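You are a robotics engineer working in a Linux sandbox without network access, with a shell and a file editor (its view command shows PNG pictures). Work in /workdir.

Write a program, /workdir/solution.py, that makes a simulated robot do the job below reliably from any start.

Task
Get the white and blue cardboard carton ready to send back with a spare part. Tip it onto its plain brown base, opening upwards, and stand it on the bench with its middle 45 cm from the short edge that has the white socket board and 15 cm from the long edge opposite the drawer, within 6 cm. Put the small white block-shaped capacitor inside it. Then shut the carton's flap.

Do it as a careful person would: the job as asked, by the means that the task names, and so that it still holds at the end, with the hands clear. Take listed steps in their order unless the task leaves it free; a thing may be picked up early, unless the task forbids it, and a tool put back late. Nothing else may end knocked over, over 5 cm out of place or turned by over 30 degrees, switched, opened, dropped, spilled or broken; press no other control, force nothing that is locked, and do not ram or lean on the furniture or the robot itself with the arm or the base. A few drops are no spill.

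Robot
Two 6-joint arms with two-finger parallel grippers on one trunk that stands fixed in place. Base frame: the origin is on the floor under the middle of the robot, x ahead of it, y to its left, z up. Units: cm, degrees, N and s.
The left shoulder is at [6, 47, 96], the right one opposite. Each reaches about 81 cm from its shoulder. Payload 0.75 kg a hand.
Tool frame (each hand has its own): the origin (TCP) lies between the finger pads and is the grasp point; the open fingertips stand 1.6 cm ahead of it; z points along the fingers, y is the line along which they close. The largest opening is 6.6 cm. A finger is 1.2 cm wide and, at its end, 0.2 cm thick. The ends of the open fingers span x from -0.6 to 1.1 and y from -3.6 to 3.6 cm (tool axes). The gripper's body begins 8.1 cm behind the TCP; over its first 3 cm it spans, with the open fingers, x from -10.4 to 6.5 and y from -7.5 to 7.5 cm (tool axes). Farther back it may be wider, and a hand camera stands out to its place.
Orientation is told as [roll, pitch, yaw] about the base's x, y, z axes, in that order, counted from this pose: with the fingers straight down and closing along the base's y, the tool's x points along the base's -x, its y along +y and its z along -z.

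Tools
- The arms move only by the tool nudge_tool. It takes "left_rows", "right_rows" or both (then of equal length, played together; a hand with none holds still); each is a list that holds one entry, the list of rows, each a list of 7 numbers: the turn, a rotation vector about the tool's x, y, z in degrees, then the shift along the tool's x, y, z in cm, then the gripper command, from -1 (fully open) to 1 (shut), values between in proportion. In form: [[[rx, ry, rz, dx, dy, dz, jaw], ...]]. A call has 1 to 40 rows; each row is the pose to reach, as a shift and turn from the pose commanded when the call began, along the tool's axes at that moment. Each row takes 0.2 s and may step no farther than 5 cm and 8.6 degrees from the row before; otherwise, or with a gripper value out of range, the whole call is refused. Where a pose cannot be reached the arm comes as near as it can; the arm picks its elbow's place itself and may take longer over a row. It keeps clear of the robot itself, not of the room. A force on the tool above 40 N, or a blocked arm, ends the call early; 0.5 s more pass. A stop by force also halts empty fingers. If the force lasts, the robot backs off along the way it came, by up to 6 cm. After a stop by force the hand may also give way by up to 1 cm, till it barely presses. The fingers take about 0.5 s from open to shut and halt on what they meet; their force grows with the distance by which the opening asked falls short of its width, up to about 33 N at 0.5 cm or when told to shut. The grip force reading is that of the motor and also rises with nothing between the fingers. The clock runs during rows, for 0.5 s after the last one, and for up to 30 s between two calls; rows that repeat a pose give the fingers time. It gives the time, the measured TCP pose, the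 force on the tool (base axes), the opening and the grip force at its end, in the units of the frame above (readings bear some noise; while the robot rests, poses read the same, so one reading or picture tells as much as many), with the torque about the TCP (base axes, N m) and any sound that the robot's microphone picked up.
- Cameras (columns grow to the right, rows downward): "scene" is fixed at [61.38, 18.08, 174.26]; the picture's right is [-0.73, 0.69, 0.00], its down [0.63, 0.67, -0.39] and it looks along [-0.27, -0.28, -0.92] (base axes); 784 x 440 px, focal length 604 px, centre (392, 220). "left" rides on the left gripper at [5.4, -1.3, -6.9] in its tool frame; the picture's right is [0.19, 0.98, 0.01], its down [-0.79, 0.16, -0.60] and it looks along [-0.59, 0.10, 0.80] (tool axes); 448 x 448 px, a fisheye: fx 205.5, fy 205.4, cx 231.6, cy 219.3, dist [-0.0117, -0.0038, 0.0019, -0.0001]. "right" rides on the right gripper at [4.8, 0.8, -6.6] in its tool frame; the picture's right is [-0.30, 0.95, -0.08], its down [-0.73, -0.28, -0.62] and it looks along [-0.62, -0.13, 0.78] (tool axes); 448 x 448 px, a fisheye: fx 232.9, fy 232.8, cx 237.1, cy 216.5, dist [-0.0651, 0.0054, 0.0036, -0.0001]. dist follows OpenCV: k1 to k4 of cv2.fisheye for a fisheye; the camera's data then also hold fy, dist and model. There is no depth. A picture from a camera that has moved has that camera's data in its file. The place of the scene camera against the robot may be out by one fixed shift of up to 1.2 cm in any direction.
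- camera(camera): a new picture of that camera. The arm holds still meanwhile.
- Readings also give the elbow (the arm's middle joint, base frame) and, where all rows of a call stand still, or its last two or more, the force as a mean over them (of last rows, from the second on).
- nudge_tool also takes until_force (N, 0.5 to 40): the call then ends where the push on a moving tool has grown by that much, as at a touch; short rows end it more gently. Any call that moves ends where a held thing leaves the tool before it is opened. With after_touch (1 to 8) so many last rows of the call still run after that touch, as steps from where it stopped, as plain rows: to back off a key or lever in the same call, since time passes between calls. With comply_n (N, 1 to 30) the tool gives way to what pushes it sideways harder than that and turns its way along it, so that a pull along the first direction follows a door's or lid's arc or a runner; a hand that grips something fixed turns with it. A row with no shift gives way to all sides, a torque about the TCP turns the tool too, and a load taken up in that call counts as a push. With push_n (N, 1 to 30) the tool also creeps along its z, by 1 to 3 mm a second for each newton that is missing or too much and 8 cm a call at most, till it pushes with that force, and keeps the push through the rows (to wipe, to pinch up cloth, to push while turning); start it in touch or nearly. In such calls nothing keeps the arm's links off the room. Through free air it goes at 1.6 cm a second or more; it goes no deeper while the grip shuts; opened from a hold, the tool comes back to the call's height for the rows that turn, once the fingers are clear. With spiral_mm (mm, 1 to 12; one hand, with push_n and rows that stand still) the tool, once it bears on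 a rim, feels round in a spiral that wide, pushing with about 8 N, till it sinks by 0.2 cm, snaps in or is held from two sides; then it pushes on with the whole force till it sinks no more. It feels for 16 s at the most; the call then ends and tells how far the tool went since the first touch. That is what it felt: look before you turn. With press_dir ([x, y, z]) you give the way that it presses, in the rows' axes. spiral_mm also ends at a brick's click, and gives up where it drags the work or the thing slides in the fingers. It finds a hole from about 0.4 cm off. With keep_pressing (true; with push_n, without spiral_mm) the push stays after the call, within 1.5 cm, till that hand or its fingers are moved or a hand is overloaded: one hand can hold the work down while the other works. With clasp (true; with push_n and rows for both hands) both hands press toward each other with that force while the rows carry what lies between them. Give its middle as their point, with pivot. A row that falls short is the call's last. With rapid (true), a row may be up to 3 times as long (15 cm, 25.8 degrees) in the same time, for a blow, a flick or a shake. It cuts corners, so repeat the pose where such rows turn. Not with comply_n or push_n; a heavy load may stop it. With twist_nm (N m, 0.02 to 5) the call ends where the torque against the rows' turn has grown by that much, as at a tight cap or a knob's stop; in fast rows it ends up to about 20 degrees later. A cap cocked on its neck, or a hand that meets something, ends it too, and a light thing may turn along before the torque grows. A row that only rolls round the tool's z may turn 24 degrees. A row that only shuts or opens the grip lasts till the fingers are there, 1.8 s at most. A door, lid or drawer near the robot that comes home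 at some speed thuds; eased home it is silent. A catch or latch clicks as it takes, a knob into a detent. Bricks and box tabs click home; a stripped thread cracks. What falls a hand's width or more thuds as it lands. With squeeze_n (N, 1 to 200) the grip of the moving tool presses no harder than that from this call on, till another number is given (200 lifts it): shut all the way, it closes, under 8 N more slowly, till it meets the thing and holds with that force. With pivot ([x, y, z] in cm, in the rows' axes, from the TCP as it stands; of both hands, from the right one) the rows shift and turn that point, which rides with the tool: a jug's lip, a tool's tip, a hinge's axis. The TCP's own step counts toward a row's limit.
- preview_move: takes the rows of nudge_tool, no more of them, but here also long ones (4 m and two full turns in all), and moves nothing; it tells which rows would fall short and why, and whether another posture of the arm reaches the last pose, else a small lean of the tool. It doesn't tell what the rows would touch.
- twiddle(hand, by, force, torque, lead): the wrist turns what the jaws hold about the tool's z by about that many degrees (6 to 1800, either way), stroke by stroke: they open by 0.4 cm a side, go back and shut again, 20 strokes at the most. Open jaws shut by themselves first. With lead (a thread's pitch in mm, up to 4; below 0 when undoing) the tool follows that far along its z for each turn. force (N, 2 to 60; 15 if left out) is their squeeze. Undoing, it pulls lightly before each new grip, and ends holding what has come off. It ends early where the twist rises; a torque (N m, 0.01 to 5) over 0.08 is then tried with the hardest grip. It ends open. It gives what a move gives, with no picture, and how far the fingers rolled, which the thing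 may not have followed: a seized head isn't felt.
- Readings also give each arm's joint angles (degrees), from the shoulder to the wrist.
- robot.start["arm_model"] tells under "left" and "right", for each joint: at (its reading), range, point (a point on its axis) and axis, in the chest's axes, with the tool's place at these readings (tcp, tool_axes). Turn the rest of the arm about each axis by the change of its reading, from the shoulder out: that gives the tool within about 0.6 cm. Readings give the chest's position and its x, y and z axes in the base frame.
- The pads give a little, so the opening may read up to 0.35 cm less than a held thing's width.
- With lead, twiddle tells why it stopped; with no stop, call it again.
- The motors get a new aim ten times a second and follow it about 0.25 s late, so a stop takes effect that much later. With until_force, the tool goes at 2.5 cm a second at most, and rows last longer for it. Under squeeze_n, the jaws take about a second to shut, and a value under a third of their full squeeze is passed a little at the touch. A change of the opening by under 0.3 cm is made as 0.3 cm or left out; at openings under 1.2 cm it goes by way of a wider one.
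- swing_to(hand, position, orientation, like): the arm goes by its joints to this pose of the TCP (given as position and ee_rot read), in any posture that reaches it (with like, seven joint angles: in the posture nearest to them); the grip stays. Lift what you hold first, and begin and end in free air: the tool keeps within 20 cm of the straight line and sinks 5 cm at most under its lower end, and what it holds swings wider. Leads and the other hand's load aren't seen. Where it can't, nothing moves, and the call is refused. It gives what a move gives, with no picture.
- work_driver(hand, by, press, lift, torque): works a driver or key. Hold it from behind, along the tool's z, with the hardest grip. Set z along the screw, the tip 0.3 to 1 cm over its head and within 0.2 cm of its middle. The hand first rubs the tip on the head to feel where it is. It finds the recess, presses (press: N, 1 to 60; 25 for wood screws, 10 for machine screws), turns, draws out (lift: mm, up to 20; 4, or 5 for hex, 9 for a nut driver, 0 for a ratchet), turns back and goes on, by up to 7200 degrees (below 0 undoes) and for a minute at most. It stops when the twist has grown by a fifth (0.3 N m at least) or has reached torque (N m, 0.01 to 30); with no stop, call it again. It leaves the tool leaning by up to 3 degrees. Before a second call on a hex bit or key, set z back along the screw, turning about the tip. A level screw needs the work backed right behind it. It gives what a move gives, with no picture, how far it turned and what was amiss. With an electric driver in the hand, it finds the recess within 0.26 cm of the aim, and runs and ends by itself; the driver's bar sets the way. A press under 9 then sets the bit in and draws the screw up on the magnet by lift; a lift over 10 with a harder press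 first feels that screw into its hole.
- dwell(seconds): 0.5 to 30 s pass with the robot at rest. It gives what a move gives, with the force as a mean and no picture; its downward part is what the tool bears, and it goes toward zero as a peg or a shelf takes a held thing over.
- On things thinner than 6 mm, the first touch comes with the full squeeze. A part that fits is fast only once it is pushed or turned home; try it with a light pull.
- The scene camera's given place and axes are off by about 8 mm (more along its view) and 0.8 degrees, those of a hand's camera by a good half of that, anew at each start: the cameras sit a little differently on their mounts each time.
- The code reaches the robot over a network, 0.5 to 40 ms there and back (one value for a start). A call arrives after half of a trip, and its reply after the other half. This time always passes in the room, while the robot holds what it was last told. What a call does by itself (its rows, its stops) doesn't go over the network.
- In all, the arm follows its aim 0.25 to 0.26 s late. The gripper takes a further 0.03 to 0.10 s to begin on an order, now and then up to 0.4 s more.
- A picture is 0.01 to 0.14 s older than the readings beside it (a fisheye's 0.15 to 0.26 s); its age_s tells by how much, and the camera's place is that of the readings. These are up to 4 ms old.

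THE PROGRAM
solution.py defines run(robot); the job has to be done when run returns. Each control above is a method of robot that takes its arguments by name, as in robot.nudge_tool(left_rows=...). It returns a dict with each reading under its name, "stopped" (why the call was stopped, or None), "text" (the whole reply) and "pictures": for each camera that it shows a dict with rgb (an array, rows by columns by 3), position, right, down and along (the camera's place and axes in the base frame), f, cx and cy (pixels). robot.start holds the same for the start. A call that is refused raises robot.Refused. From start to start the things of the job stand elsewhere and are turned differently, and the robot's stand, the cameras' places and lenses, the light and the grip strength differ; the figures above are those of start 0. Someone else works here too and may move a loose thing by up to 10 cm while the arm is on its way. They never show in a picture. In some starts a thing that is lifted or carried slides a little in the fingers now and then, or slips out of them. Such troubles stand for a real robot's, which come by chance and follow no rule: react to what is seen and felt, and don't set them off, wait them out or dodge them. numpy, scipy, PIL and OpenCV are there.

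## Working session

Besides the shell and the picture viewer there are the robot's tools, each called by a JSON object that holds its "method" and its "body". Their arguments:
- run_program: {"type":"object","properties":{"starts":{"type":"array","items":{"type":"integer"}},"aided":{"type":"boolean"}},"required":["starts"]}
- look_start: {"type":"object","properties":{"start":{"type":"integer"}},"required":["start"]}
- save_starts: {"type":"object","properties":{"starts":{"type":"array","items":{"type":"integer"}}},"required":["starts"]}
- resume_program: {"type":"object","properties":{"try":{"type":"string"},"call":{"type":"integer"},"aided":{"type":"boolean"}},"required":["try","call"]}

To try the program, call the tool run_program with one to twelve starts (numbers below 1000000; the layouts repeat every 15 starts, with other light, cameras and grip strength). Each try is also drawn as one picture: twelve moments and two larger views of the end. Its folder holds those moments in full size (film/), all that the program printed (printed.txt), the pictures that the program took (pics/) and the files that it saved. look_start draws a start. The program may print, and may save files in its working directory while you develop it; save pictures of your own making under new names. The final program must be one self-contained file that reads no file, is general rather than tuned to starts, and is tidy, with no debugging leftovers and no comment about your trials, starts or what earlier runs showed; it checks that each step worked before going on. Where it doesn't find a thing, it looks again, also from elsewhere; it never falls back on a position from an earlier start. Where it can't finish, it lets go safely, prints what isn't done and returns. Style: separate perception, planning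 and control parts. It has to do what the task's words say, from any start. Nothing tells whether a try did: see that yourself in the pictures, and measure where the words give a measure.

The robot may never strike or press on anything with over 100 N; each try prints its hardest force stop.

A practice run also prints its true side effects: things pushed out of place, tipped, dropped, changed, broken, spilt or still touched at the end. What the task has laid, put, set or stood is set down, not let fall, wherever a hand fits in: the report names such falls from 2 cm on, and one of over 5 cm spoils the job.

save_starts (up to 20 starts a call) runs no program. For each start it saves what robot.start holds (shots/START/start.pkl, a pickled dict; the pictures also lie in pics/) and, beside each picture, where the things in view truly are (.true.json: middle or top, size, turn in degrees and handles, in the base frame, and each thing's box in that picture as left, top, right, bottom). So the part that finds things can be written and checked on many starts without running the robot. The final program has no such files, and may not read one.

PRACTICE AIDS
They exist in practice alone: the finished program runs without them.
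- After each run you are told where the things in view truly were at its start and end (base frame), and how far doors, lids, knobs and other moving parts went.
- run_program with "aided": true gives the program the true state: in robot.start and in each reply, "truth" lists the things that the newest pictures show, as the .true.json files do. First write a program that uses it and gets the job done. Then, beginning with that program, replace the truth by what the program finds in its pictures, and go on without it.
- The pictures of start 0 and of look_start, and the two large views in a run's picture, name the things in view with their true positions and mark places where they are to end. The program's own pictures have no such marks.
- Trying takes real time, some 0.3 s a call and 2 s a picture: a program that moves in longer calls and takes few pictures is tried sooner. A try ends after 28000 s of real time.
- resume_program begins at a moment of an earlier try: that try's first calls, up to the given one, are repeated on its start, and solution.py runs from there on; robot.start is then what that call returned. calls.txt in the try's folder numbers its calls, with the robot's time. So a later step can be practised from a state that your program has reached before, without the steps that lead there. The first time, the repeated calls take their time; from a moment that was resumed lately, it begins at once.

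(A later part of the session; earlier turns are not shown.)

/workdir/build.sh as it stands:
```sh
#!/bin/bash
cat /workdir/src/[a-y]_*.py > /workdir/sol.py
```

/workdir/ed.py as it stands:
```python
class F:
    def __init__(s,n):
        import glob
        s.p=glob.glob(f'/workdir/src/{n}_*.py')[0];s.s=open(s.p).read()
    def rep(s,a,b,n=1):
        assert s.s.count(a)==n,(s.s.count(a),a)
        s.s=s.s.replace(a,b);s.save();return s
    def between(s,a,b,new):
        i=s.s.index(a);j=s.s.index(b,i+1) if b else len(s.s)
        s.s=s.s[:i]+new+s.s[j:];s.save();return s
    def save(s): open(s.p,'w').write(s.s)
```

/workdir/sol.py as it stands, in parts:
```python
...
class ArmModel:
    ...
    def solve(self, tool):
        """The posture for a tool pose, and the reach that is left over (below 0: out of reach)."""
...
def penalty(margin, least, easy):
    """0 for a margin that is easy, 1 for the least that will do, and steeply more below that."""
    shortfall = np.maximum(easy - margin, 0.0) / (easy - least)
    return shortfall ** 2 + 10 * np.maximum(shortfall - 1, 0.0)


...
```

{"method": "run_program", "body": {"starts": [0,1,3,4,9,10,13,14,37,52,16,19], "aided": true}}

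```text
start 0: the program ran to its end; ended at 26 s after 17 calls; force stops 1, the hardest at 40 N; side effects: none; picture: runs/017_start0/film.png
truly, at the start (base frame, cm): torch carton middle [45.8, 5.2, 79.3], turned 141.0 degrees; bench back strip top [81.7, -27.6, 75.8], turned 141.0 degrees; fan capacitor middle [48.7, -10.8, 76.7], turned 112.0 degrees; torch carton top [45.8, 5.2, 76.0], turned 141.0 degrees; carton flap middle [49.0, 2.5, 88.2], turned to 81.7 degrees (shut 0.0, open 150.0); plastic cup middle [36.9, 12.2, 80.4], turned 176.0 degrees
truly, at the end (base frame, cm): torch carton middle [45.8, 5.2, 79.3], turned 141.0 degrees; bench back strip top [81.7, -27.6, 75.8], turned 141.0 degrees; fan capacitor middle [48.7, -10.8, 76.7], turned 112.0 degrees; torch carton top [45.8, 5.2, 76.0], turned 141.0 degrees; carton flap middle [49.0, 2.5, 88.2], turned to 81.7 degrees (shut 0.0, open 150.0); spirit pad tin middle [75.9, -4.7, 76.8], turned 104.0 degrees; plastic cup middle [36.9, 12.2, 80.4], turned 176.0 degrees; insulating tape middle [65.5, 2.1, 76.8], turned 98.0 degrees
truly, parts that move: carton flap turns from 0 (shut) to 150 (open) degrees: 81.7 at the start, 81.7 to 81.7 on the way, 81.7 at the end
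61:26 50:30 [ 0.1 -0.4  0.1] 46:33 40:34 35:37 30:35 25:34 29:25 33:4* 39:39 44:36 49:35 [-1.8  0.8 -0.3] 59:29 79:23
26:34 79:24

start 1: the program ran to its end; ended at 26 s after 17 calls; force stops 4, the hardest at 40 N; side effects: none; picture: runs/017_start1/film.png
truly, at the start (base frame, cm): torch carton middle [50.8, 63.1, 81.3], turned 123.0 degrees; bench back strip top [77.4, 35.8, 76.2], turned 140.0 degrees; fan capacitor middle [38.9, 54.2, 77.1], turned -2.0 degrees; torch carton top [49.0, 65.8, 81.2], turned 123.0 degrees; carton flap middle [55.6, 55.5, 76.6], turned to 87.8 degrees (shut 0.0, open 150.0)
truly, at the end (base frame, cm): torch carton middle [50.8, 63.1, 81.3], turned 123.0 degrees; bench back strip top [77.4, 35.8, 76.2], turned 140.0 degrees; fan capacitor middle [38.9, 54.2, 77.1], turned -2.0 degrees; torch carton top [49.0, 65.8, 81.2], turned 123.0 degrees; carton flap middle [55.6, 55.5, 76.6], turned to 87.8 degrees (shut 0.0, open 150.0)
truly, parts that move: carton flap turns from 0 (shut) to 150 (open) degrees: 87.8 at the start, 87.8 to 87.8 on the way, 87.8 at the end
60:28 50:31 [-0.1 -0.1 -0.3] 45:34 40:36 35:38 29:38 23:33 27:20* 32:37* 37:12* 41:22* 48:36 [-3.   1.5 -0.7] 59:31 79:24
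24:19 79:24

start 3: the program ran to its end; ended at 26 s after 17 calls; force stops 0; side effects: none; picture: runs/017_start3/film.png
truly, at the start (base frame, cm): torch carton middle [55.5, -4.4, 81.3], turned 54.0 degrees; bench back strip top [81.4, -34.5, 75.3], turned 136.0 degrees; fan capacitor middle [50.1, -14.7, 76.2], turned 16.0 degrees; torch carton top [53.5, -1.8, 81.2], turned 54.0 degrees; carton flap middle [60.7, -11.9, 76.4], turned to 92.7 degrees (shut 0.0, open 150.0); plastic cup middle [48.2, 8.4, 79.8], turned 79.0 degrees
truly, at the end (base frame, cm): torch carton middle [55.5, -4.4, 81.3], turned 54.0 degrees; bench back strip top [81.4, -34.5, 75.3], turned 136.0 degrees; fan capacitor middle [50.1, -14.7, 76.2], turned 16.0 degrees; torch carton top [53.5, -1.8, 81.2], turned 54.0 degrees; carton flap middle [60.7, -11.9, 76.4], turned to 92.7 degrees (shut 0.0, open 150.0); spirit pad tin middle [73.7, -10.1, 76.3], turned 166.0 degrees; plastic cup middle [48.2, 8.4, 79.8], turned 79.0 degrees; insulating tape middle [74.5, -0.3, 76.3], turned 107.0 degrees
truly, parts that move: carton flap turns from 0 (shut) to 150 (open) degrees: 92.7 at the start, 92.7 to 92.7 on the way, 92.7 at the end
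61:23 50:26 [ 0.1 -0.4  0.3] 45:28 40:30 35:32 31:33 26:31 31:34 35:37 39:36 44:34 50:32 [-2.1  0.1 -0.5] 60:28 79:21
25:29 80:21

start 4: the program ran to its end; ended at 26 s after 17 calls; force stops 0; side effects: none; picture: runs/017_start4/film.png
truly, at the start (base frame, cm): torch carton middle [41.4, 4.7, 78.7], turned 91.0 degrees; bench back strip top [40.0, -44.0, 75.2], turned 91.0 degrees; fan capacitor middle [31.8, -1.5, 76.1], turned 108.0 degrees; torch carton top [41.4, 4.7, 75.4], turned 91.0 degrees; carton flap middle [41.5, -0.7, 87.6], turned to 94.1 degrees (shut 0.0, open 150.0); plastic cup middle [45.1, 14.4, 79.8], turned 89.0 degrees
truly, at the end (base frame, cm): torch carton middle [41.4, 4.7, 78.7], turned 91.0 degrees; bench back strip top [40.0, -44.0, 75.2], turned 91.0 degrees; fan capacitor middle [31.8, -1.5, 76.1], turned 108.0 degrees; torch carton top [41.4, 4.7, 75.4], turned 91.0 degrees; carton flap middle [41.5, -0.7, 87.6], turned to 94.1 degrees (shut 0.0, open 150.0); spirit pad tin middle [56.2, -23.6, 76.2], turned 67.0 degrees; glass fuse middle [59.9, -35.5, 75.5], turned -143.0 degrees; tape roll middle [66.3, -22.1, 77.5], turned 134.0 degrees; glass fuse middle [57.1, -41.5, 75.5], turned -163.0 degrees; insulating tape middle [50.9, -11.4, 76.2], turned 73.0 degrees; red screwdriver middle [82.4, -16.8, 76.1], turned 17.0 degrees; torch barrel middle [80.7, -29.5, 76.6], turned 139.0 degrees; fan rotor middle [67.3, -0.7, 76.9], turned -172.0 degrees; green battery middle [60.5, -59.3, 76.7], turned 147.0 degrees; steel rod middle [74.2, -52.8, 75.7], turned 107.0 degrees; yellow screwdriver middle [68.4, -56.1, 75.9], turned 113.0 degrees
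truly, parts that move: carton flap turns from 0 (shut) to 150 (open) degrees: 94.1 at the start, 94.1 to 94.1 on the way, 94.1 at the end; combination pliers jaw turns from 0 (shut) to 38 (open) degrees: 3 at the start, 3 to 3 on the way, 3 at the end
61:23 51:26 [ 0.6 -1.2  0.6] 46:28 41:30 36:30 31:32 25:28 28:37 35:37 39:36 45:33 50:26 [-2.1  0.2 -0.4] 60:27 80:22
26:29 79:21

start 9: the program ran to its end; ended at 25 s after 17 calls; force stops 0; side effects: none; picture: runs/017_start9/film.png
truly, at the start (base frame, cm): torch carton middle [55.0, -2.3, 80.3], turned 136.0 degrees; bench back strip top [82.5, -31.4, 75.3], turned 136.0 degrees; fan capacitor middle [42.0, -5.6, 76.2], turned -169.0 degrees; torch carton top [52.6, 0.0, 80.3], turned 136.0 degrees; carton flap middle [61.3, -8.4, 76.8], turned to 74.8 degrees (shut 0.0, open 150.0); plastic cup middle [46.8, 10.2, 79.8], turned 118.0 degrees
truly, at the end (base frame, cm): torch carton middle [55.0, -2.3, 80.3], turned 136.0 degrees; bench back strip top [82.5, -31.4, 75.3], turned 136.0 degrees; fan capacitor middle [42.0, -5.6, 76.2], turned -169.0 degrees; torch carton top [52.6, 0.0, 80.3], turned 136.0 degrees; carton flap middle [61.3, -8.4, 76.8], turned to 74.8 degrees (shut 0.0, open 150.0); spirit pad tin middle [74.7, -7.9, 76.2], turned 90.0 degrees; plastic cup middle [46.8, 10.2, 79.8], turned 118.0 degrees; insulating tape middle [69.5, 1.7, 76.2], turned 121.0 degrees; tape roll middle [83.6, 0.2, 77.6], turned 112.0 degrees
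truly, parts that move: carton flap turns from 0 (shut) to 150 (open) degrees: 74.8 at the start, 74.8 to 74.8 on the way, 74.8 at the end
60:22 50:27 [-0.   0.1 -0.4] 45:28 40:30 34:31 28:29 24:28 29:36 33:33 39:25 44:32 49:30 [-2.4  0.6 -0.5] 60:27 80:20
25:28 79:20

start 10: the program ran to its end; ended at 25 s after 17 calls; force stops 0; side effects: none; picture: runs/017_start10/film.png
truly, at the start (base frame, cm): torch carton middle [35.7, 71.1, 79.6], turned 140.0 degrees; bench back strip top [71.2, 38.0, 76.2], turned 140.0 degrees; fan capacitor middle [37.8, 53.9, 77.1], turned -70.0 degrees; torch carton top [35.7, 71.1, 76.3], turned 140.0 degrees; carton flap middle [38.2, 69.0, 88.3], turned to 72.5 degrees (shut 0.0, open 150.0)
truly, at the end (base frame, cm): torch carton middle [35.7, 71.1, 79.6], turned 140.0 degrees; bench back strip top [71.2, 38.0, 76.2], turned 140.0 degrees; fan capacitor middle [37.8, 53.9, 77.1], turned -70.0 degrees; torch carton top [35.7, 71.1, 76.3], turned 140.0 degrees; carton flap middle [38.2, 69.0, 88.3], turned to 72.5 degrees (shut 0.0, open 150.0)
truly, parts that move: carton flap turns from 0 (shut) to 150 (open) degrees: 72.5 at the start, 72.5 to 72.5 on the way, 72.5 at the end
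60:23 50:25 [-0.5  0.4 -0.5] 44:28 39:30 34:31 29:30 22:25 28:33 34:36 39:34 44:32 50:28 [-2.4  0.4 -0.6] 59:26 79:21
26:29 80:21

start 13: the program ran to its end; ended at 25 s after 17 calls; force stops 0; side effects: none; picture: runs/017_start13/film.png
truly, at the start (base frame, cm): torch carton middle [44.2, -2.3, 81.6], turned 87.0 degrees; bench back strip top [45.7, -43.1, 76.5], turned 96.0 degrees; fan capacitor middle [32.0, -10.1, 77.4], turned -100.0 degrees; torch carton top [44.4, 1.0, 81.5], turned 87.0 degrees; carton flap middle [43.8, -11.0, 78.1], turned to 74.6 degrees (shut 0.0, open 150.0); plastic cup middle [45.1, 11.1, 81.0], turned 61.0 degrees
truly, at the end (base frame, cm): torch carton middle [44.2, -2.3, 81.6], turned 87.0 degrees; bench back strip top [45.7, -43.1, 76.5], turned 96.0 degrees; fan capacitor middle [32.0, -10.1, 77.4], turned -100.0 degrees; torch carton top [44.4, 1.0, 81.5], turned 87.0 degrees; carton flap middle [43.8, -11.0, 78.1], turned to 74.6 degrees (shut 0.0, open 150.0); glass fuse middle [64.7, -34.4, 76.8], turned 158.0 degrees; spirit pad tin middle [54.7, -16.2, 77.5], turned 59.0 degrees; tape roll middle [70.9, -26.8, 78.8], turned 63.0 degrees; glass fuse middle [64.6, -43.3, 76.8], turned 125.0 degrees; insulating tape middle [55.9, -6.5, 77.5], turned 89.0 degrees; torch barrel middle [81.1, -24.2, 77.9], turned 105.0 degrees; green battery middle [66.8, -54.6, 78.0], turned 118.0 degrees; red screwdriver middle [85.5, -12.2, 77.4], turned 10.0 degrees; yellow screwdriver middle [73.1, -51.1, 77.2], turned 115.0 degrees; steel rod middle [80.7, -46.7, 77.0], turned 85.0 degrees; fan rotor middle [69.9, 1.1, 78.2], turned 127.0 degrees
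truly, parts that move: carton flap turns from 0 (shut) to 150 (open) degrees: 74.6 at the start, 74.6 to 74.6 on the way, 74.6 at the end
60:23 51:26 [ 0.2 -0.6  0.2] 45:28 40:30 34:30 30:31 25:28 28:36 33:36 39:36 44:34 49:33 [-2.7  1.  -1. ] 59:28 80:22
26:30 80:21

start 14: the program ran to its end; ended at 25 s after 17 calls; force stops 0; side effects: none; picture: runs/017_start14/film.png
truly, at the start (base frame, cm): torch carton middle [52.8, -7.1, 80.6], turned 122.0 degrees; bench back strip top [76.8, -39.6, 75.6], turned 130.0 degrees; fan capacitor middle [35.8, -6.4, 76.5], turned -74.0 degrees; torch carton top [51.0, -4.3, 80.6], turned 122.0 degrees; carton flap middle [57.5, -14.7, 75.8], turned to 89.6 degrees (shut 0.0, open 150.0); plastic cup middle [47.9, 7.0, 80.1], turned 88.0 degrees
truly, at the end (base frame, cm): torch carton middle [52.8, -7.1, 80.6], turned 122.0 degrees; bench back strip top [76.8, -39.6, 75.6], turned 130.0 degrees; fan capacitor middle [35.8, -6.4, 76.5], turned -74.0 degrees; torch carton top [51.0, -4.3, 80.6], turned 122.0 degrees; carton flap middle [57.5, -14.7, 75.8], turned to 89.6 degrees (shut 0.0, open 150.0); insulating tape middle [63.7, -3.1, 76.6], turned 179.0 degrees; plastic cup middle [47.9, 7.0, 80.1], turned 88.0 degrees; spirit pad tin middle [80.4, -5.7, 76.6], turned -175.0 degrees; tape roll middle [88.0, -14.0, 77.9], turned 150.0 degrees
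truly, parts that move: carton flap turns from 0 (shut) to 150 (open) degrees: 89.6 at the start, 89.6 to 89.6 on the way, 89.6 at the end
60:27 50:29 [ 0.  -0.2 -0.2] 45:32 40:34 35:35 30:35 24:31 28:38 34:33 39:38 44:36 50:33 [-2.2  0.4 -0.2] 60:28 80:22
24:3 79:22

start 37: the program ran to its end; ended at 25 s after 17 calls; force stops 0; side effects: none; picture: runs/017_start37/film.png
truly, at the start (base frame, cm): torch carton middle [38.8, -32.2, 79.2], turned 94.0 degrees; bench back strip top [39.6, -80.8, 75.8], turned 94.0 degrees; fan capacitor middle [41.3, -43.2, 76.7], turned -160.0 degrees; torch carton top [38.8, -32.2, 76.0], turned 94.0 degrees; carton flap middle [39.2, -37.3, 88.2], turned to 92.0 degrees (shut 0.0, open 150.0); plastic cup middle [36.3, -20.0, 80.3], turned 39.0 degrees; top left small parts cabinet drawer middle [23.2, 89.9, 113.2], slid to 0.0 (shut 0.0, open 12.5); top second small parts cabinet drawer middle [32.8, 90.5, 113.2], slid to 0.0 (shut 0.0, open 12.5)
truly, at the end (base frame, cm): torch carton middle [38.8, -32.2, 79.2], turned 94.0 degrees; bench back strip top [39.6, -80.8, 75.8], turned 94.0 degrees; fan capacitor middle [41.3, -43.2, 76.7], turned -160.0 degrees; torch carton top [38.8, -32.2, 76.0], turned 94.0 degrees; iron mains switch middle [67.5, -18.6, 79.2], turned to -12.0 degrees (shut -12.0, open 12.0); fan rotor middle [66.6, -37.0, 77.5], turned 130.0 degrees; plastic cup middle [36.3, -20.0, 80.3], turned 39.0 degrees; iron plug middle [74.5, -18.1, 80.0], turned 94.0 degrees; insulating tape middle [48.5, -46.7, 76.8], turned 45.0 degrees; spirit pad tin middle [52.1, -57.1, 76.8], turned 104.0 degrees; iron holder middle [84.7, -27.8, 78.9], turned 157.0 degrees; solder tin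 middle [85.7, -36.1, 76.5], turned 94.0 degrees; red screwdriver middle [82.4, -51.3, 76.6], turned -4.0 degrees; tape roll middle [63.6, -64.1, 78.1], turned 84.0 degrees; soldering iron middle [91.7, -30.8, 78.2], turned 157.0 degrees; combination pliers middle [91.2, -42.5, 76.4], turned -165.0 degrees
truly, parts that move: carton flap turns from 0 (shut) to 150 (open) degrees: 92 at the start, 92 to 92 on the way, 92 at the end; top left small parts cabinet drawer slides from 0 (shut) to 125 (open) mm: 0 at the start, 0 to 0 on the way, 0 at the end; top second small parts cabinet drawer slides from 0 (shut) to 125 (open) mm: 0 at the start, 0 to 0 on the way, 0 at the end; iron mains switch turns from -12 (shut) to 12 (open) degrees: -12 at the start, -12 to -12 on the way, -12 at the end
60:25 51:29 [ 0.2 -0.6 -0.1] 45:31 40:33 35:34 29:33 24:31 27:39 31:39 37:37 43:35 48:33 [-2.8  1.6 -1.1] 59:28 79:22
25:32 79:21

start 52: the program ran to its end; ended at 25 s after 17 calls; force stops 0; side effects: none; picture: runs/017_start52/film.png
truly, at the start (base frame, cm): torch carton middle [38.9, -32.2, 78.7], turned 94.0 degrees; bench back strip top [39.6, -80.7, 75.3], turned 94.0 degrees; fan capacitor middle [41.3, -43.1, 76.2], turned -160.0 degrees; torch carton top [38.9, -32.2, 75.5], turned 94.0 degrees; carton flap middle [39.1, -36.3, 87.6], turned to 81.7 degrees (shut 0.0, open 150.0); plastic cup middle [36.4, -20.0, 79.8], turned 39.0 degrees; top left small parts cabinet drawer middle [23.1, 89.9, 112.7], slid to 0.0 (shut 0.0, open 12.5); top second small parts cabinet drawer middle [32.8, 90.5, 112.7], slid to 0.0 (shut 0.0, open 12.5)
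truly, at the end (base frame, cm): torch carton middle [38.9, -32.2, 78.7], turned 94.0 degrees; bench back strip top [39.6, -80.7, 75.3], turned 94.0 degrees; fan capacitor middle [41.3, -43.1, 76.2], turned -160.0 degrees; carton flap middle [39.1, -36.3, 87.6], turned to 81.7 degrees (shut 0.0, open 150.0); iron mains switch middle [67.6, -18.5, 78.7], turned to -12.0 degrees (shut -12.0, open 12.0); fan rotor middle [66.6, -37.0, 77.0], turned 130.0 degrees; plastic cup middle [36.4, -20.0, 79.8], turned 39.0 degrees; iron plug middle [74.5, -18.1, 79.5], turned 94.0 degrees; insulating tape middle [48.5, -46.7, 76.3], turned 45.0 degrees; spirit pad tin middle [52.1, -57.1, 76.3], turned 104.0 degrees; iron holder middle [84.7, -27.8, 78.4], turned 157.0 degrees; solder tin middle [85.7, -36.1, 76.0], turned 94.0 degrees; red screwdriver middle [82.4, -51.3, 76.1], turned -4.0 degrees; tape roll middle [63.6, -64.1, 77.6], turned 84.0 degrees; soldering iron middle [91.8, -30.8, 77.7], turned 157.0 degrees; combination pliers middle [91.2, -42.5, 75.9], turned -165.0 degrees
truly, parts that move: carton flap turns from 0 (shut) to 150 (open) degrees: 81.7 at the start, 81.7 to 81.7 on the way, 81.7 at the end; top left small parts cabinet drawer slides from 0 (shut) to 125 (open) mm: 0 at the start, 0 to 0 on the way, 0 at the end; top second small parts cabinet drawer slides from 0 (shut) to 125 (open) mm: 0 at the start, 0 to 0 on the way, 0 at the end; iron mains switch turns from -12 (shut) to 12 (open) degrees: -12 at the start, -12 to -12 on the way, -12 at the end
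60:25 50:29 [ 0.1 -0.5  0. ] 44:30 39:33 34:34 28:33 23:28 28:36 34:38 38:38 44:35 49:33 [-2.6  1.2 -0.8] 59:28 79:21
23:29 79:22

start 16: the program ran to its end; ended at 25 s after 17 calls; force stops 3, the hardest at 40 N; side effects: none; picture: runs/017_start16/film.png
truly, at the start (base frame, cm): torch carton middle [49.3, 62.8, 81.5], turned 129.0 degrees; bench back strip top [77.4, 35.8, 76.5], turned 140.0 degrees; fan capacitor middle [38.9, 54.2, 77.4], turned -2.0 degrees; torch carton top [47.3, 65.4, 81.5], turned 129.0 degrees; carton flap middle [54.9, 55.8, 77.2], turned to 83.5 degrees (shut 0.0, open 150.0)
truly, at the end (base frame, cm): torch carton middle [49.3, 62.8, 81.5], turned 129.0 degrees; bench back strip top [77.4, 35.8, 76.5], turned 140.0 degrees; fan capacitor middle [38.9, 54.2, 77.4], turned -2.0 degrees; torch carton top [47.3, 65.4, 81.5], turned 129.0 degrees; carton flap middle [54.9, 55.8, 77.2], turned to 83.5 degrees (shut 0.0, open 150.0)
truly, parts that move: carton flap turns from 0 (shut) to 150 (open) degrees: 83.5 at the start, 83.5 to 83.5 on the way, 83.5 at the end
60:28 51:32 [ 0.3 -0.9  0.3] 45:34 40:38 35:38 30:38 25:36 26:38 28:6* 33:36* 38:36* 49:36 [-2.9  1.2 -0.3] 59:31 79:25
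24:24 79:25

start 19: the program ran to its end; ended at 26 s after 17 calls; force stops 0; side effects: none; picture: runs/017_start19/film.png
truly, at the start (base frame, cm): torch carton middle [41.4, 4.6, 78.5], turned 91.0 degrees; bench back strip top [40.0, -44.0, 75.1], turned 91.0 degrees; fan capacitor middle [31.8, -1.5, 76.0], turned 108.0 degrees; torch carton top [41.4, 4.6, 75.3], turned 91.0 degrees; carton flap middle [41.4, 1.6, 87.1], turned to 68.6 degrees (shut 0.0, open 150.0); plastic cup middle [45.1, 14.5, 79.6], turned 89.0 degrees
truly, at the end (base frame, cm): torch carton middle [41.4, 4.6, 78.5], turned 91.0 degrees; bench back strip top [40.0, -44.0, 75.1], turned 91.0 degrees; fan capacitor middle [31.8, -1.5, 76.0], turned 108.0 degrees; torch carton top [41.4, 4.6, 75.3], turned 91.0 degrees; carton flap middle [41.4, 1.6, 87.1], turned to 68.6 degrees (shut 0.0, open 150.0); spirit pad tin middle [56.2, -23.6, 76.1], turned 67.0 degrees; glass fuse middle [59.9, -35.5, 75.4], turned -143.0 degrees; tape roll middle [66.3, -22.1, 77.4], turned 134.0 degrees; glass fuse middle [57.1, -41.5, 75.4], turned -163.0 degrees; insulating tape middle [50.9, -11.4, 76.1], turned 73.0 degrees; red screwdriver middle [82.4, -16.8, 75.9], turned 17.0 degrees; torch barrel middle [80.7, -29.5, 76.5], turned 139.0 degrees; fan rotor middle [67.3, -0.7, 76.8], turned -172.0 degrees; green battery middle [60.5, -59.3, 76.6], turned 147.0 degrees; steel rod middle [74.2, -52.8, 75.6], turned 107.0 degrees; yellow screwdriver middle [68.4, -56.1, 75.8], turned 113.0 degrees
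truly, parts that move: carton flap turns from 0 (shut) to 150 (open) degrees: 68.6 at the start, 68.6 to 68.6 on the way, 68.6 at the end; combination pliers jaw turns from 0 (shut) to 38 (open) degrees: 3 at the start, 3 to 3 on the way, 3 at the end
61:23 51:26 [ 0.5 -0.9  0.6] 46:27 41:27 36:32 31:32 26:30 27:35 35:37 40:35 44:34 50:31 [-2.3  0.3 -0.1] 60:27 80:21
26:29 80:22
```

```bash
cd /workdir && cat t10.py; python - <<'E'
from ed import F
F('a').rep('''    HAND = 19.97
''','''    HAND = 19.97
    REACH = 57.7        # of the wrist; with a straighter elbow the joints' friction alone trips the force stop
''').rep("np.degrees(np.stack(angles, -1)), upper + fore - span","np.degrees(np.stack(angles, -1)), self.REACH - span").rep("lack = 0.4 - self.solve(tool)[1]","lack = -self.solve(tool)[1]")
F('e').rep("penalty(spare, 0.5, 3.5)","penalty(spare, 0.0, 2.5)")
E
./build.sh; (python t10.py "range(0,16)" > /tmp/a.txt & python t10.py "range(16,30)" > /tmp/b.txt; wait); cat /tmp/a.txt /tmp/b.txt
```

```text
import os;os.environ['OMP_NUM_THREADS']=os.environ['OPENBLAS_NUM_THREADS']='1'
from dev import *
import sol as S,time
from multiprocessing import Pool
from dataclasses import replace
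np.set_printoptions(precision=1,suppress=True,linewidth=200)
def true_scene(s):
    st,th=load(s);c,R,f=true_carton(th);tb=true_bench(th)
    if tb is None: return None,None
    k=S.Carton(T(c,R),f);v=scene_view(S,st,c-[0,0,4]);b=T(*tb)
    cl=S.Clutter(b);cl.update(v,S.Carton(*K[s]))
    if 'plastic cup' in th: cl.cup=((th['plastic cup']['centre']-tb[0])@tb[1])[:2]
    cap=th.get('fan capacitor');cap=cap and S.shift(cap['centre'])@S.turn(S.Z,cap['yaw'])
    if cap is not None: cl.taken&=S.norm(cl.grid-cap[:3,3])>5
    cl._measure()
    return S.Scene(b,cl,k,cap),list(models(S,st).values())
K=pickle.load(open('v/cartons.pkl','rb'))
def one(s):
    sc,ms=true_scene(s)
    if sc is None: return ''
    t=time.time();p=S.plan_carry(sc,ms);t1=time.time()-t
    tg=S.inverse(sc.bench)@p.target;g=p.path[-1]
    o='%3d %s f%3.0f carry %s %.1f pad %s z %s mis %2.0f at %s yaw %4.0f'%(s,'lie' if sc.carton.tilt>45 else 'std',sc.carton.flap,p.model.side[0],p.cost,S.apply(g,S.PAD[None])[0],g[:3,2],S.norm(S.difference(g,p.hold)[0]),tg[:2,3],np.degrees(np.arctan2(tg[1,0],tg[0,0])))
    sc=replace(sc,carton=S.Carton(p.target,sc.carton.flap));near=S.reaching(ms,sc.goal)
    q=S.plan_sweep(sc,near,S.WIDE_FLAP);o+=' open %s %.1f'%(q.model.side[0],q.cost)
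    d0=min(S.plan_drop(sc,m).cost for m in near)
    sc=replace(sc,carton=S.Carton(p.target,S.WIDE_FLAP))
    if sc.capacitor is not None:
        a,b=min(((S.plan_pick(sc,m),S.plan_drop(sc,m)) for m in near),key=lambda x:x[0].cost+x[1].cost)
        o+=' pick %s %.1f/%.1f drop %.1f (%.1f)'%(a.model.side[0],a.cost,a.opening,b.cost,d0)
    q=S.plan_sweep(sc,near,0);o+=' shut %s %.1f'%(q.model.side[0],q.cost)
    return o+' t %.0f %.0f'%(t1,time.time()-t)
if __name__=='__main__':
    for r in Pool(2).imap(one,eval(sys.argv[1])):print(r)
  0 std f 82 carry r 1.2 pad [-0.   7.9  1.6] z [-0.5 -0.2 -0.8] mis 12 at [45.  11.4] yaw  180 open r 0.8 pick r 0.1/5.4 drop 1.4 (16.1) shut r 1.7 t 4 7
  1 lie f 88 carry l 1.2 pad [4.9 2.2 0.7] z [-0.2 -0.3 -0.9] mis 12 at [46.4 13.6] yaw  105 open l 0.6 pick l 0.0/5.4 drop 0.5 (6.3) shut l 0.2 t 3 6
  2 std f 95 carry r 0.4 pad [4.9 2.2 0.8] z [ 0.  -0.5 -0.9] mis  0 at [45.  11.4] yaw  180 open r 0.7 pick r 0.0/5.4 drop 1.0 (3.2) shut r 1.3 t 5 8
  3 lie f 93 carry r 1.7 pad [4.9 0.  0.8] z [ 0.  -0.7 -0.7] mis  0 at [45.  11.4] yaw  180 open r 0.7 pick r 0.0/5.4 drop 0.8 (7.9) shut r 1.5 t 5 8
  4 std f 94 carry r 2.3 pad [2.2 7.9 0.7] z [ 0.3 -0.2 -0.9] mis 12 at [46.4 13.6] yaw  165 open r 0.5 pick r 0.0/5.4 drop 0.1 (1.4) shut r 0.2 t 6 13
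  5 lie f 88 carry r 1.9 pad [ 4.9 -2.2  0.8] z [-0.1 -0.7 -0.7] mis 12 at [43.6 13.6] yaw -165 open r 0.8 pick r 0.0/5.4 drop 0.9 (10.5) shut r 1.7 t 5 8

  7 std f 76 carry r 0.6 pad [-1.2 -7.9  1.6] z [-0.5  0.  -0.9] mis  0 at [45. 15.] yaw  150 open r 0.5 pick r 0.5/5.4 drop 0.1 (13.3) shut r 0.2 t 3 7
  8 std f 65 carry r 1.2 pad [-0.   7.9  0.8] z [-0.5 -0.2 -0.8] mis 12 at [43.6 13.6] yaw  180 open r 1.0 pick r 0.0/5.4 drop 0.9 (14.8) shut r 1.2 t 3 7
  9 lie f 75 carry r 3.6 pad [4.9 0.  1.6] z [-0.1 -0.9 -0.5] mis 12 at [45.  11.4] yaw  180 open r 0.8 pick r 0.0/5.4 drop 1.8 (64.7) shut r 1.6 t 4 8
 10 std f 72 carry l 1.2 pad [-0.   7.9  1.6] z [-0.5 -0.2 -0.8] mis 12 at [46.4 13.6] yaw  105 open l 0.8 pick l 0.0/5.4 drop 0.3 (15.7) shut l 0.2 t 2 5
 11 lie f 89 carry r 1.9 pad [4.9 0.  0.8] z [ 0.  -0.7 -0.7] mis  0 at [45.  11.4] yaw  180 open r 0.8 pick r 0.2/5.4 drop 1.6 (10.9) shut r 1.6 t 4 8
 12 lie f 88 carry r 0.5 pad [0.  7.9 0.8] z [-0.3  0.  -1. ] mis  0 at [45. 13.] yaw  180 open r 0.6 pick r 0.0/5.4 drop 0.1 (4.0) shut r 0.2 t 4 8
 13 lie f 75 carry r 2.0 pad [0.  7.9 1.6] z [-0.5  0.  -0.9] mis  0 at [47.5 12.5] yaw  135 open r 0.7 pick r 0.0/5.4 drop 0.1 (10.8) shut r 0.3 t 7 13
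 14 lie f 90 carry r 1.5 pad [-1.2  7.9  0.8] z [-0.5 -0.2 -0.8] mis 12 at [45. 13.] yaw  165 open r 0.8 pick r 0.0/5.4 drop 0.6 (4.6) shut r 1.0 t 4 7
 15 std f100 carry r 1.1 pad [-1.2  7.9  0.8] z [-0.5 -0.2 -0.8] mis 12 at [45.  11.4] yaw  180 open r 0.7 pick r 0.1/5.4 drop 1.4 (2.8) shut r 1.7 t 4 6
 16 lie f 84 carry l 1.3 pad [4.9 2.2 0.8] z [-0.2 -0.5 -0.8] mis 12 at [45. 15.] yaw  120 open l 0.8 pick l 0.0/5.4 drop 0.1 (6.4) shut l 0.3 t 3 7
 17 std f 82 carry r 0.9 pad [4.9 2.2 0.8] z [-0.2 -0.5 -0.8] mis 12 at [45.  11.4] yaw  180 open r 0.8 pick r 0.0/5.4 drop 1.0 (12.7) shut r 1.3 t 5 8
 18 lie f 86 carry r 0.8 pad [4.9 0.  0.8] z [-0.2 -0.5 -0.8] mis 12 at [45.  11.4] yaw  180 open r 0.8 pick r 0.0/5.4 drop 0.8 (14.1) shut r 1.5 t 5 8
 19 std f 69 carry l 6.2 pad [4.9 4.5 1.6] z [-0.  -0.7 -0.7] mis 17 at [43.6 13.6] yaw  135 open r 0.9 pick r 0.0/5.4 drop 0.1 (16.1) shut r 0.4 t 5 12
 20 lie f 76 carry r 3.4 pad [4.9 0.  1.6] z [-0.1 -0.9 -0.5] mis 12 at [45.  11.4] yaw  180 open r 0.7 pick r 0.0/5.4 drop 0.7 (12.6) shut r 1.4 t 4 7
 21 lie f 84 carry r 0.7 pad [-1.2  7.9  0.8] z [-0.5  0.  -0.9] mis  0 at [45. 15.] yaw  165 open r 0.6 pick r 0.0/5.4 drop 0.1 (6.2) shut r 0.2 t 4 7
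 22 std f 75 carry l 2.7 pad [-1.2  7.9  1.6] z [-0.7 -0.  -0.7] mis 17 at [42.5 12.5] yaw  165 open r 0.7 pick r 0.5/5.4 drop 0.1 (10.1) shut r 0.2 t 6 13
 23 std f 98 carry r 1.0 pad [-1.2  7.9  0.8] z [-0.5 -0.2 -0.8] mis 12 at [43.6 13.6] yaw  180 open r 0.6 pick r 0.0/5.4 drop 0.8 (1.6) shut r 1.2 t 5 9
 24 lie f 81 carry r 3.1 pad [4.9 0.  0.8] z [-0.1 -0.7 -0.7] mis 12 at [45.  11.4] yaw  180 open r 0.8 pick r 0.0/5.4 drop 1.9 (20.6) shut r 1.6 t 5 7
 25 std f 72 carry l 4.8 pad [-1.2  7.9  1.6] z [-0.7 -0.1 -0.7] mis 12 at [42.5 12.5] yaw -135 open r 0.6 pick r 0.0/5.4 drop 0.1 (18.4) shut r 0.2 t 6 13
 26 lie f 90 carry r 1.6 pad [4.9 0.  0.8] z [ 0.  -0.7 -0.7] mis  0 at [45.  11.4] yaw  180 open r 0.8 pick r 0.2/5.4 drop 1.6 (7.1) shut r 1.7 t 4 8
 27 lie f 86 carry r 0.8 pad [-1.2  7.9  0.8] z [-0.5  0.  -0.9] mis  0 at [45. 15.] yaw  180 open r 0.5 pick r 0.1/5.4 drop 0.1 (6.4) shut r 0.4 t 3 7
 28 lie f 73 carry r 2.7 pad [-1.2 -7.9  1.6] z [-0.7  0.1 -0.7] mis 12 at [47.5 12.5] yaw  120 open r 0.5 pick r 1.5/6.5 drop 0.1 (13.1) shut r 0.2 t 2 6
 29 lie f 90 carry r 1.5 pad [-1.2  7.9  0.8] z [-0.5 -0.2 -0.8] mis 12 at [45. 13.] yaw  165 open r 0.8 pick r 0.0/5.4 drop 0.6 (5.6) shut r 1.0 t 3 4
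```

```bash
cd /workdir && grep -v touch.glide runs/016_start9/trace.txt | cut -c1-220 | head -90
```

```text
  1 go.swing l 18 t 4.2 [ 18.9  47.3 118.7] F [ 8. -2. 11.] w 6.6 
  2 go.swing r 18 t 8.3 [ 19.  -47.2 118.7] F [6. 3. 9.] w 6.6 
PLAN take a look left 0.1 z [ 0.3 -0.4 -0.8]
  4 go.swing l 19 t 15.4 [ 43.6  22.8 113.4] F [-13.   8. -10.] w 6.6 
  5 go.swing l 9 t 17.7 [ 52.7   6.9 102.1] F [-21.  17.  -6.] w 6.6 
  refit 2 [100. 100. 100. 100.] [55.7 -3.3 81.6] tilt 89.3 flap 75.4 | true low 75.3 tilt 90.3 flap 74.8 err [-0.5 -0.8  0.6][ 0.7 -1.   1.3] mis [-1.5  2.9  3.3] [ 0.  -0.2  0.3]
  bench 2 (array([26.3,  4.9, 76.5]), np.float64(0.11))
  8 go.swing l 21 t 23.1 [ 26.3  43.9 119.2] F [10. -2. 11.] w 6.6 
  9 go.swing l 5 t 24.6 [ 19.1  47.3 118.8] F [ 7. -2. 12.] w 6.6 
  cap 3 1.14 True [42.  -7.  77.4] [0. 0. 1.] err [-0.7 -0.5 -0.1] yaw 1 tilt 0
SURVEY 3 [55.7 -3.2 81.6] tilt 89.3 flap 75.1 | true low 75.3 tilt 90.3 flap 74.8 err [-0.7 -0.7  0.6][ 0.7 -0.9  1.3] bench 76.5 miss 18.0 cup [12.6 17.8] filled False
PLAN carry the carton right 3.5 z [-0.1 -0.9 -0.5]
  11 approach_carton.grip r 3 t 28.9 [ 18.9 -47.3 118.7] F [6. 2. 8.] w 4.0 
  12 go.swing r 29 t 35.4 [ 56.3 -19.6  87.5] F [-14.  -4.   6.] w 4.0 
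  refit 5 [100. 100. 100.  83.] [55.7 -3.3 81.6] tilt 89.3 flap 74.2 | true low 75.3 tilt 90.3 flap 74.8 err [-0.5 -0.8  0.6][ 0.7 -1.   1.3] mis [-1.5 -0.4  1.7] [ 0.5 -0.4  0.5]
  15 approach_carton.glide r 10 t 38.3 [ 58.2 -11.1  86.5] F [-14.  -7.   7.] w 4.0 
  refit 7 [100.  87. 100.  64.] [55.7 -3.3 81.6] tilt 89.3 flap 73.5 | true low 75.3 tilt 90.3 flap 74.8 err [-0.5 -0.8  0.6][ 0.7 -1.   1.3] mis [-1.5 -0.4  1.7] [ 0.4 -0.5  0.4]
  18 settle.glide r 3 t 39.8 [ 58.2 -10.8  86.6] F [-14.  -7.   8.] w 4.0 
  19 stand_carton.glide r 10 t 42.3 [56.5 -4.7 86.4] F [-14.  -8.   7.] w 4.0 
  refit 9 [100.  86.  99.  38.] [55.7 -3.2 81.6] tilt 89.3 flap 74.4 | true low 75.3 tilt 90.3 flap 74.8 err [-0.6 -0.8  0.7][ 0.7 -0.9  1.3] mis [-1.6 -0.4  1.7] [ 0.4 -0.6  0.3]
  22 stand_carton.grip r 3 t 44.0 [56.5 -4.5 86.6] F [-12.  -5.   7.] w 0.04 
  23 stand_carton.glide r 6 t 45.8 [56.6 -4.5 89.6] F [ 16.   9. -12.] w 0.02 
  refit 11 [100.  73. 100.  22.] [56.3 -3.6 85.5] tilt 77.8 flap 78.0 | true low 78.0 tilt 77.2 flap 79.0 err [0.2 0.7 1.1][ 0.7 -0.9  1.8] mis [-2.  -0.1  1.8] [ 0.4 -0.4  0.8]
  26 stand_carton.glide r 31 t 52.8 [ 62.8 -14.9  85. ] F [ 2. -0.  4.] w 0.02 
  refit 13 [100.  70. 100.  20.] [ 67.3 -18.3  84.4] tilt 0.8 flap 78.9 | true low 78.5 tilt 1.4 flap 79.2 err [-0.6 -0.1  0.7][ 0.8 -0.8  2.2] mis [-2.1 -0.2  1.8] [ 0.8 -0.7  1.6]
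  29 stand_carton.glide r 5 t 54.8 [ 62.2 -14.3  82.3] F [-4. -1.  5.] w 0.02 
  refit 15 [100.  67. 100.  20.] [ 66.7 -17.8  81.9] tilt 0.4 flap 78.6 | true low 76.0 tilt 0.1 flap 79.1 err [-0.3  0.2  0.4][ 0.8 -0.8  2.4] mis [-2.1 -0.1  1.7] [ 0.8 -0.7  1.8]
  36 set_carton_down.grip r 3 t 61.8 [ 62.4 -14.2  81.5] F [ 3.  2. -1.] w 4.02 
  37 go.glide r 11 t 64.5 [ 57.8 -14.7  86.4] F [13.  6. -9.] w 4.02 
  38 go.swing r 35 t 72.2 [ 19.  -47.1 118.4] F [ 4.  2. -8.] w 4.02 
  cap 16 0.98 True [41.8 -6.9 77.4] [0. 0. 1.] err [-1.1 -0.4 -0.1] yaw 1 tilt 0
SURVEY 16 [ 66.6 -17.9  80. ] tilt 0.3 flap 79.4 | true low 75.2 tilt 0.3 flap 79.0 err [-0.1  0.1  0.5][ 1.  -0.9  1.3] bench 76.5 miss 3.8 cup [12.2 17.8] filled False
PLAN open the flap wider right 0.8 z [-0.7 -0.3 -0.7]
  40 approach_carton.grip r 3 t 75.6 [ 19.  -47.2 118.5] F [ 2.  4. -8.] w 0.0 
  41 go.swing r 23 t 80.8 [ 48.8 -30.8 104.5] F [-2.  0.  5.] w 0.0 
  42 go.swing r 7 t 82.7 [ 58.2 -21.6  96.5] F [-13. -10.   2.] w 0.0 
  refit 18 [100.  78. 100.  50.] [ 66.6 -17.9  80. ] tilt 0.3 flap 79.4 | true low 75.2 tilt 0.3 flap 79.0 err [-0.1  0.1  0.6][ 1.  -0.9  1.3] mis [-1.1 -1.1  2.4] [ 1.3 -0.5  1.6]
  45 approach_carton.glide r 9 t 85.4 [ 61.1 -20.5  89.4] F [-14. -10.   4.] w 0.0 
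  refit 20 [ 99.  73. 100.  60.] [ 66.6 -17.9  80. ] tilt 0.3 flap 79.5 | true low 75.2 tilt 0.3 flap 79.0 err [-0.1  0.1  0.5][ 1.  -0.9  1.3] mis [-1.1 -1.1  2.2] [ 1.3 -0.4  1.6]
  48 widen_flap.glide r 17 t 89.7 [ 66.2 -25.8  89.6] F [-17.  -8.   3.] w 0.0 
  49 widen_flap.glide r 3 t 90.8 [ 65.  -24.2  90.4] F [20. 10. -7.] w 0.0 
  50 go.glide r 6 t 92.5 [ 63.8 -23.2  93.5] F [ 1.  0. -9.] w 0.0 
  51 go.swing r 23 t 97.8 [ 24.  -47.9 118.7] F [7. 2. 8.] w 0.0 
  52 go.swing r 3 t 98.9 [ 19.1 -47.5 118.7] F [4. 2. 7.] w 0.0 
  cap 21 0.93 True [41.8 -6.9 77.4] [0. 0. 1.] err [-1.1 -0.4 -0.1] yaw 1 tilt 0
SURVEY 21 [ 66.6 -17.8  80.1] tilt 0.4 flap 116.7 | true low 75.2 tilt 0.3 flap 114.0 err [-0.1  0.   0.5][ 1.  -0.8  1.4] bench 76.5 miss 3.8 cup [12.2 17.8] filled False
PLAN take a look right 0.0 z [ 0.2  0.3 -1. ]
  54 go.swing r 19 t 105.2 [ 41.5 -15.  103.6] F [-11. -10.  -5.] w 0.0 
  55 go.swing r 7 t 107.1 [48.2 -5.2 92.6] F [-16. -16.  -2.] w 0.0 
  56 hover_over.grip r 3 t 109.0 [48.2 -5.2 92.6] F [4. 3. 0.] w 6.58 
  refit 23 [100.  89. 100.  24.] [ 66.5 -17.8  80. ] tilt 0.3 flap 116.7 | true low 75.2 tilt 0.3 flap 114.0 err [-0.1  0.1  0.5][ 0.9 -0.8  1.3] mis [-1.8 -0.6  1.2] [ 0.6 -0.8  1.2]
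  cap 23 0.89 False [46.  17.5 78.3] [-1.  0.  0.] err [ 3.1 23.9  0.8] yaw -59 tilt 0
  pale 0.0
PLAN take a look right 0.1 z [ 0.3  0.3 -0.9]
  59 go.swing r 10 t 115.3 [ 61.6 -18.9  90.5] F [-22.  -9.  -1.] w 6.58 
  refit 25 [100.  46. 100.  76.] [ 66.6 -17.8  80. ] tilt 0.3 flap 116.1 | true low 75.2 tilt 0.3 flap 114.0 err [0.1 0.4 0.5][ 1.  -0.8  1.3] mis [-0.8 -0.4  1. ] [ 0.8 -0.7  1.1]
  cap 25 1.51 True [41.7 -6.6 77.4] [0. 0. 1.] err [-1.3 -0.2 -0.1] yaw 1 tilt 0
  drop 1.0
PLAN take the capacitor right 0.0 z [ 0.  0. -1.]
  62 go.swing r 17 t 122.0 [ 55.3 -13.5  88.8] F [16. 10. -4.] w 6.58 
  63 go.swing r 15 t 125.5 [48.8 -9.3 88.8] F [21. 16. -2.] w 6.58 
  64 go.swing r 15 t 129.0 [42.1 -6.4 88.8] F [15. 17. -2.] w 6.58 
  65 go.swing r 4 t 130.3 [40.7 -6.  88.7] F [15. 17. -2.] w 6.58 
  66 take_capacitor.grip r 3 t 131.4 [40.6 -6.  88.7] F [13. 14. -4.] w 5.38 
  cap 26 1.44 True [41.8 -6.8 77.4] [0. 0. 1.] err [ 4.9 -6.9 -0.1] yaw 1 tilt 0
  gauge 26 1.41 True [41.9 -6.8 77.7] [0. 0. 1.] err [ 5.  -7.   0.2] yaw 1 tilt 0
PLAN take the capacitor right 0.0 z [ 0.  0. -1.]
  68 take_capacitor.glide r 7 t 134.2 [40.5 -6.2 81.3] F [1. 3. 5.] w 5.38 
  cap 27 1.61 True [42.  -6.6 77.4] [0. 0. 1.] err [ 5.1 -6.8 -0.1] yaw 1 tilt 0
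  gauge 27 1.76 True [41.9 -6.7 77.1] [0. 0. 1.] err [ 5.  -6.9 -0.4] yaw 1 tilt 0
PLAN take the capacitor right 0.0 z [ 0.  0. -1.]
  70 take_capacitor.glide r 3 t 136.2 [40.4 -6.3 80.2] F [-13. -13.   4.] w 5.38 
  71 settle.glide r 3 t 137.4 [40.8 -6.  80.6] F [-14. -14.   1.] w 5.38 
  79 take_capacitor.grip r 3 t 146.9 [40.9 -5.8 77.1] F [-11. -12.  11.] w 2.29 
  80 take_capacitor.glide r 6 t 148.6 [40.6 -6.2 79.9] F [12. 13. -7.] w 2.29 
  drop 1.0
PLAN reach into the carton right 1.0 z [-0.3 -0.4 -0.9]
  81 go.glide r 3 t 150.2 [40.5 -6.4 80.5] F [ 7.  9. -7.] w 2.29 
  82 go.swing r 28 t 156.4 [ 65.4 -16.9  86.2] F [30. 17. -3.] w 2.29 
  refit 29 [42. 48. 58. 53. 41. 48.] NONE mis [-0.8 -0.4  1. ] [ 0.8 -0.7  1.1]
Setback: the carton is not where it was seen.
  85 go.swing r 25 t 162.5 [40.8 -6.1 80.9] F [3. 3. 4.] w 2.29 
  91 give_up_capacitor.grip r 3 t 170.7 [40.8 -6.1 77.1] F [1. 0. 1.] w 4.3 
  92 go.glide r 6 t 172.4 [40.4 -6.3 79.4] F [ 0. -0. -8.] w 4.3 
  93 go.swing r 17 t 176.4 [ 41.4 -30.5 107.7] F [13.  6.  4.] w 4.3 
  94 go.swing r 16 t 180.2 [ 18.9 -47.1 118.6] F [6. 2. 8.] w 4.3 
  cap 30 1.03 True [41.7 -7.3 77.4] [0. 0. 1.] err [-1.2 -0.5 -0.1] yaw 1 tilt 0
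SURVEY 30 [ 72.7 -24.4  80. ] tilt 0.3 flap 65.1 | true low 75.2 tilt 0.2 flap 114.4 err [-0.1  0.   0.9][ 1.  -0.8  1.3] bench 76.5 miss 9.9 cup [12.2 17.8] filled False
PLAN carry the carton right 1.1 z [-0.5 -0.2 -0.8]
  96 approach_carton.grip r 3 t 186.6 [ 18.8 -47.2 118.6] F [6. 2. 9.] w 3.98 
```

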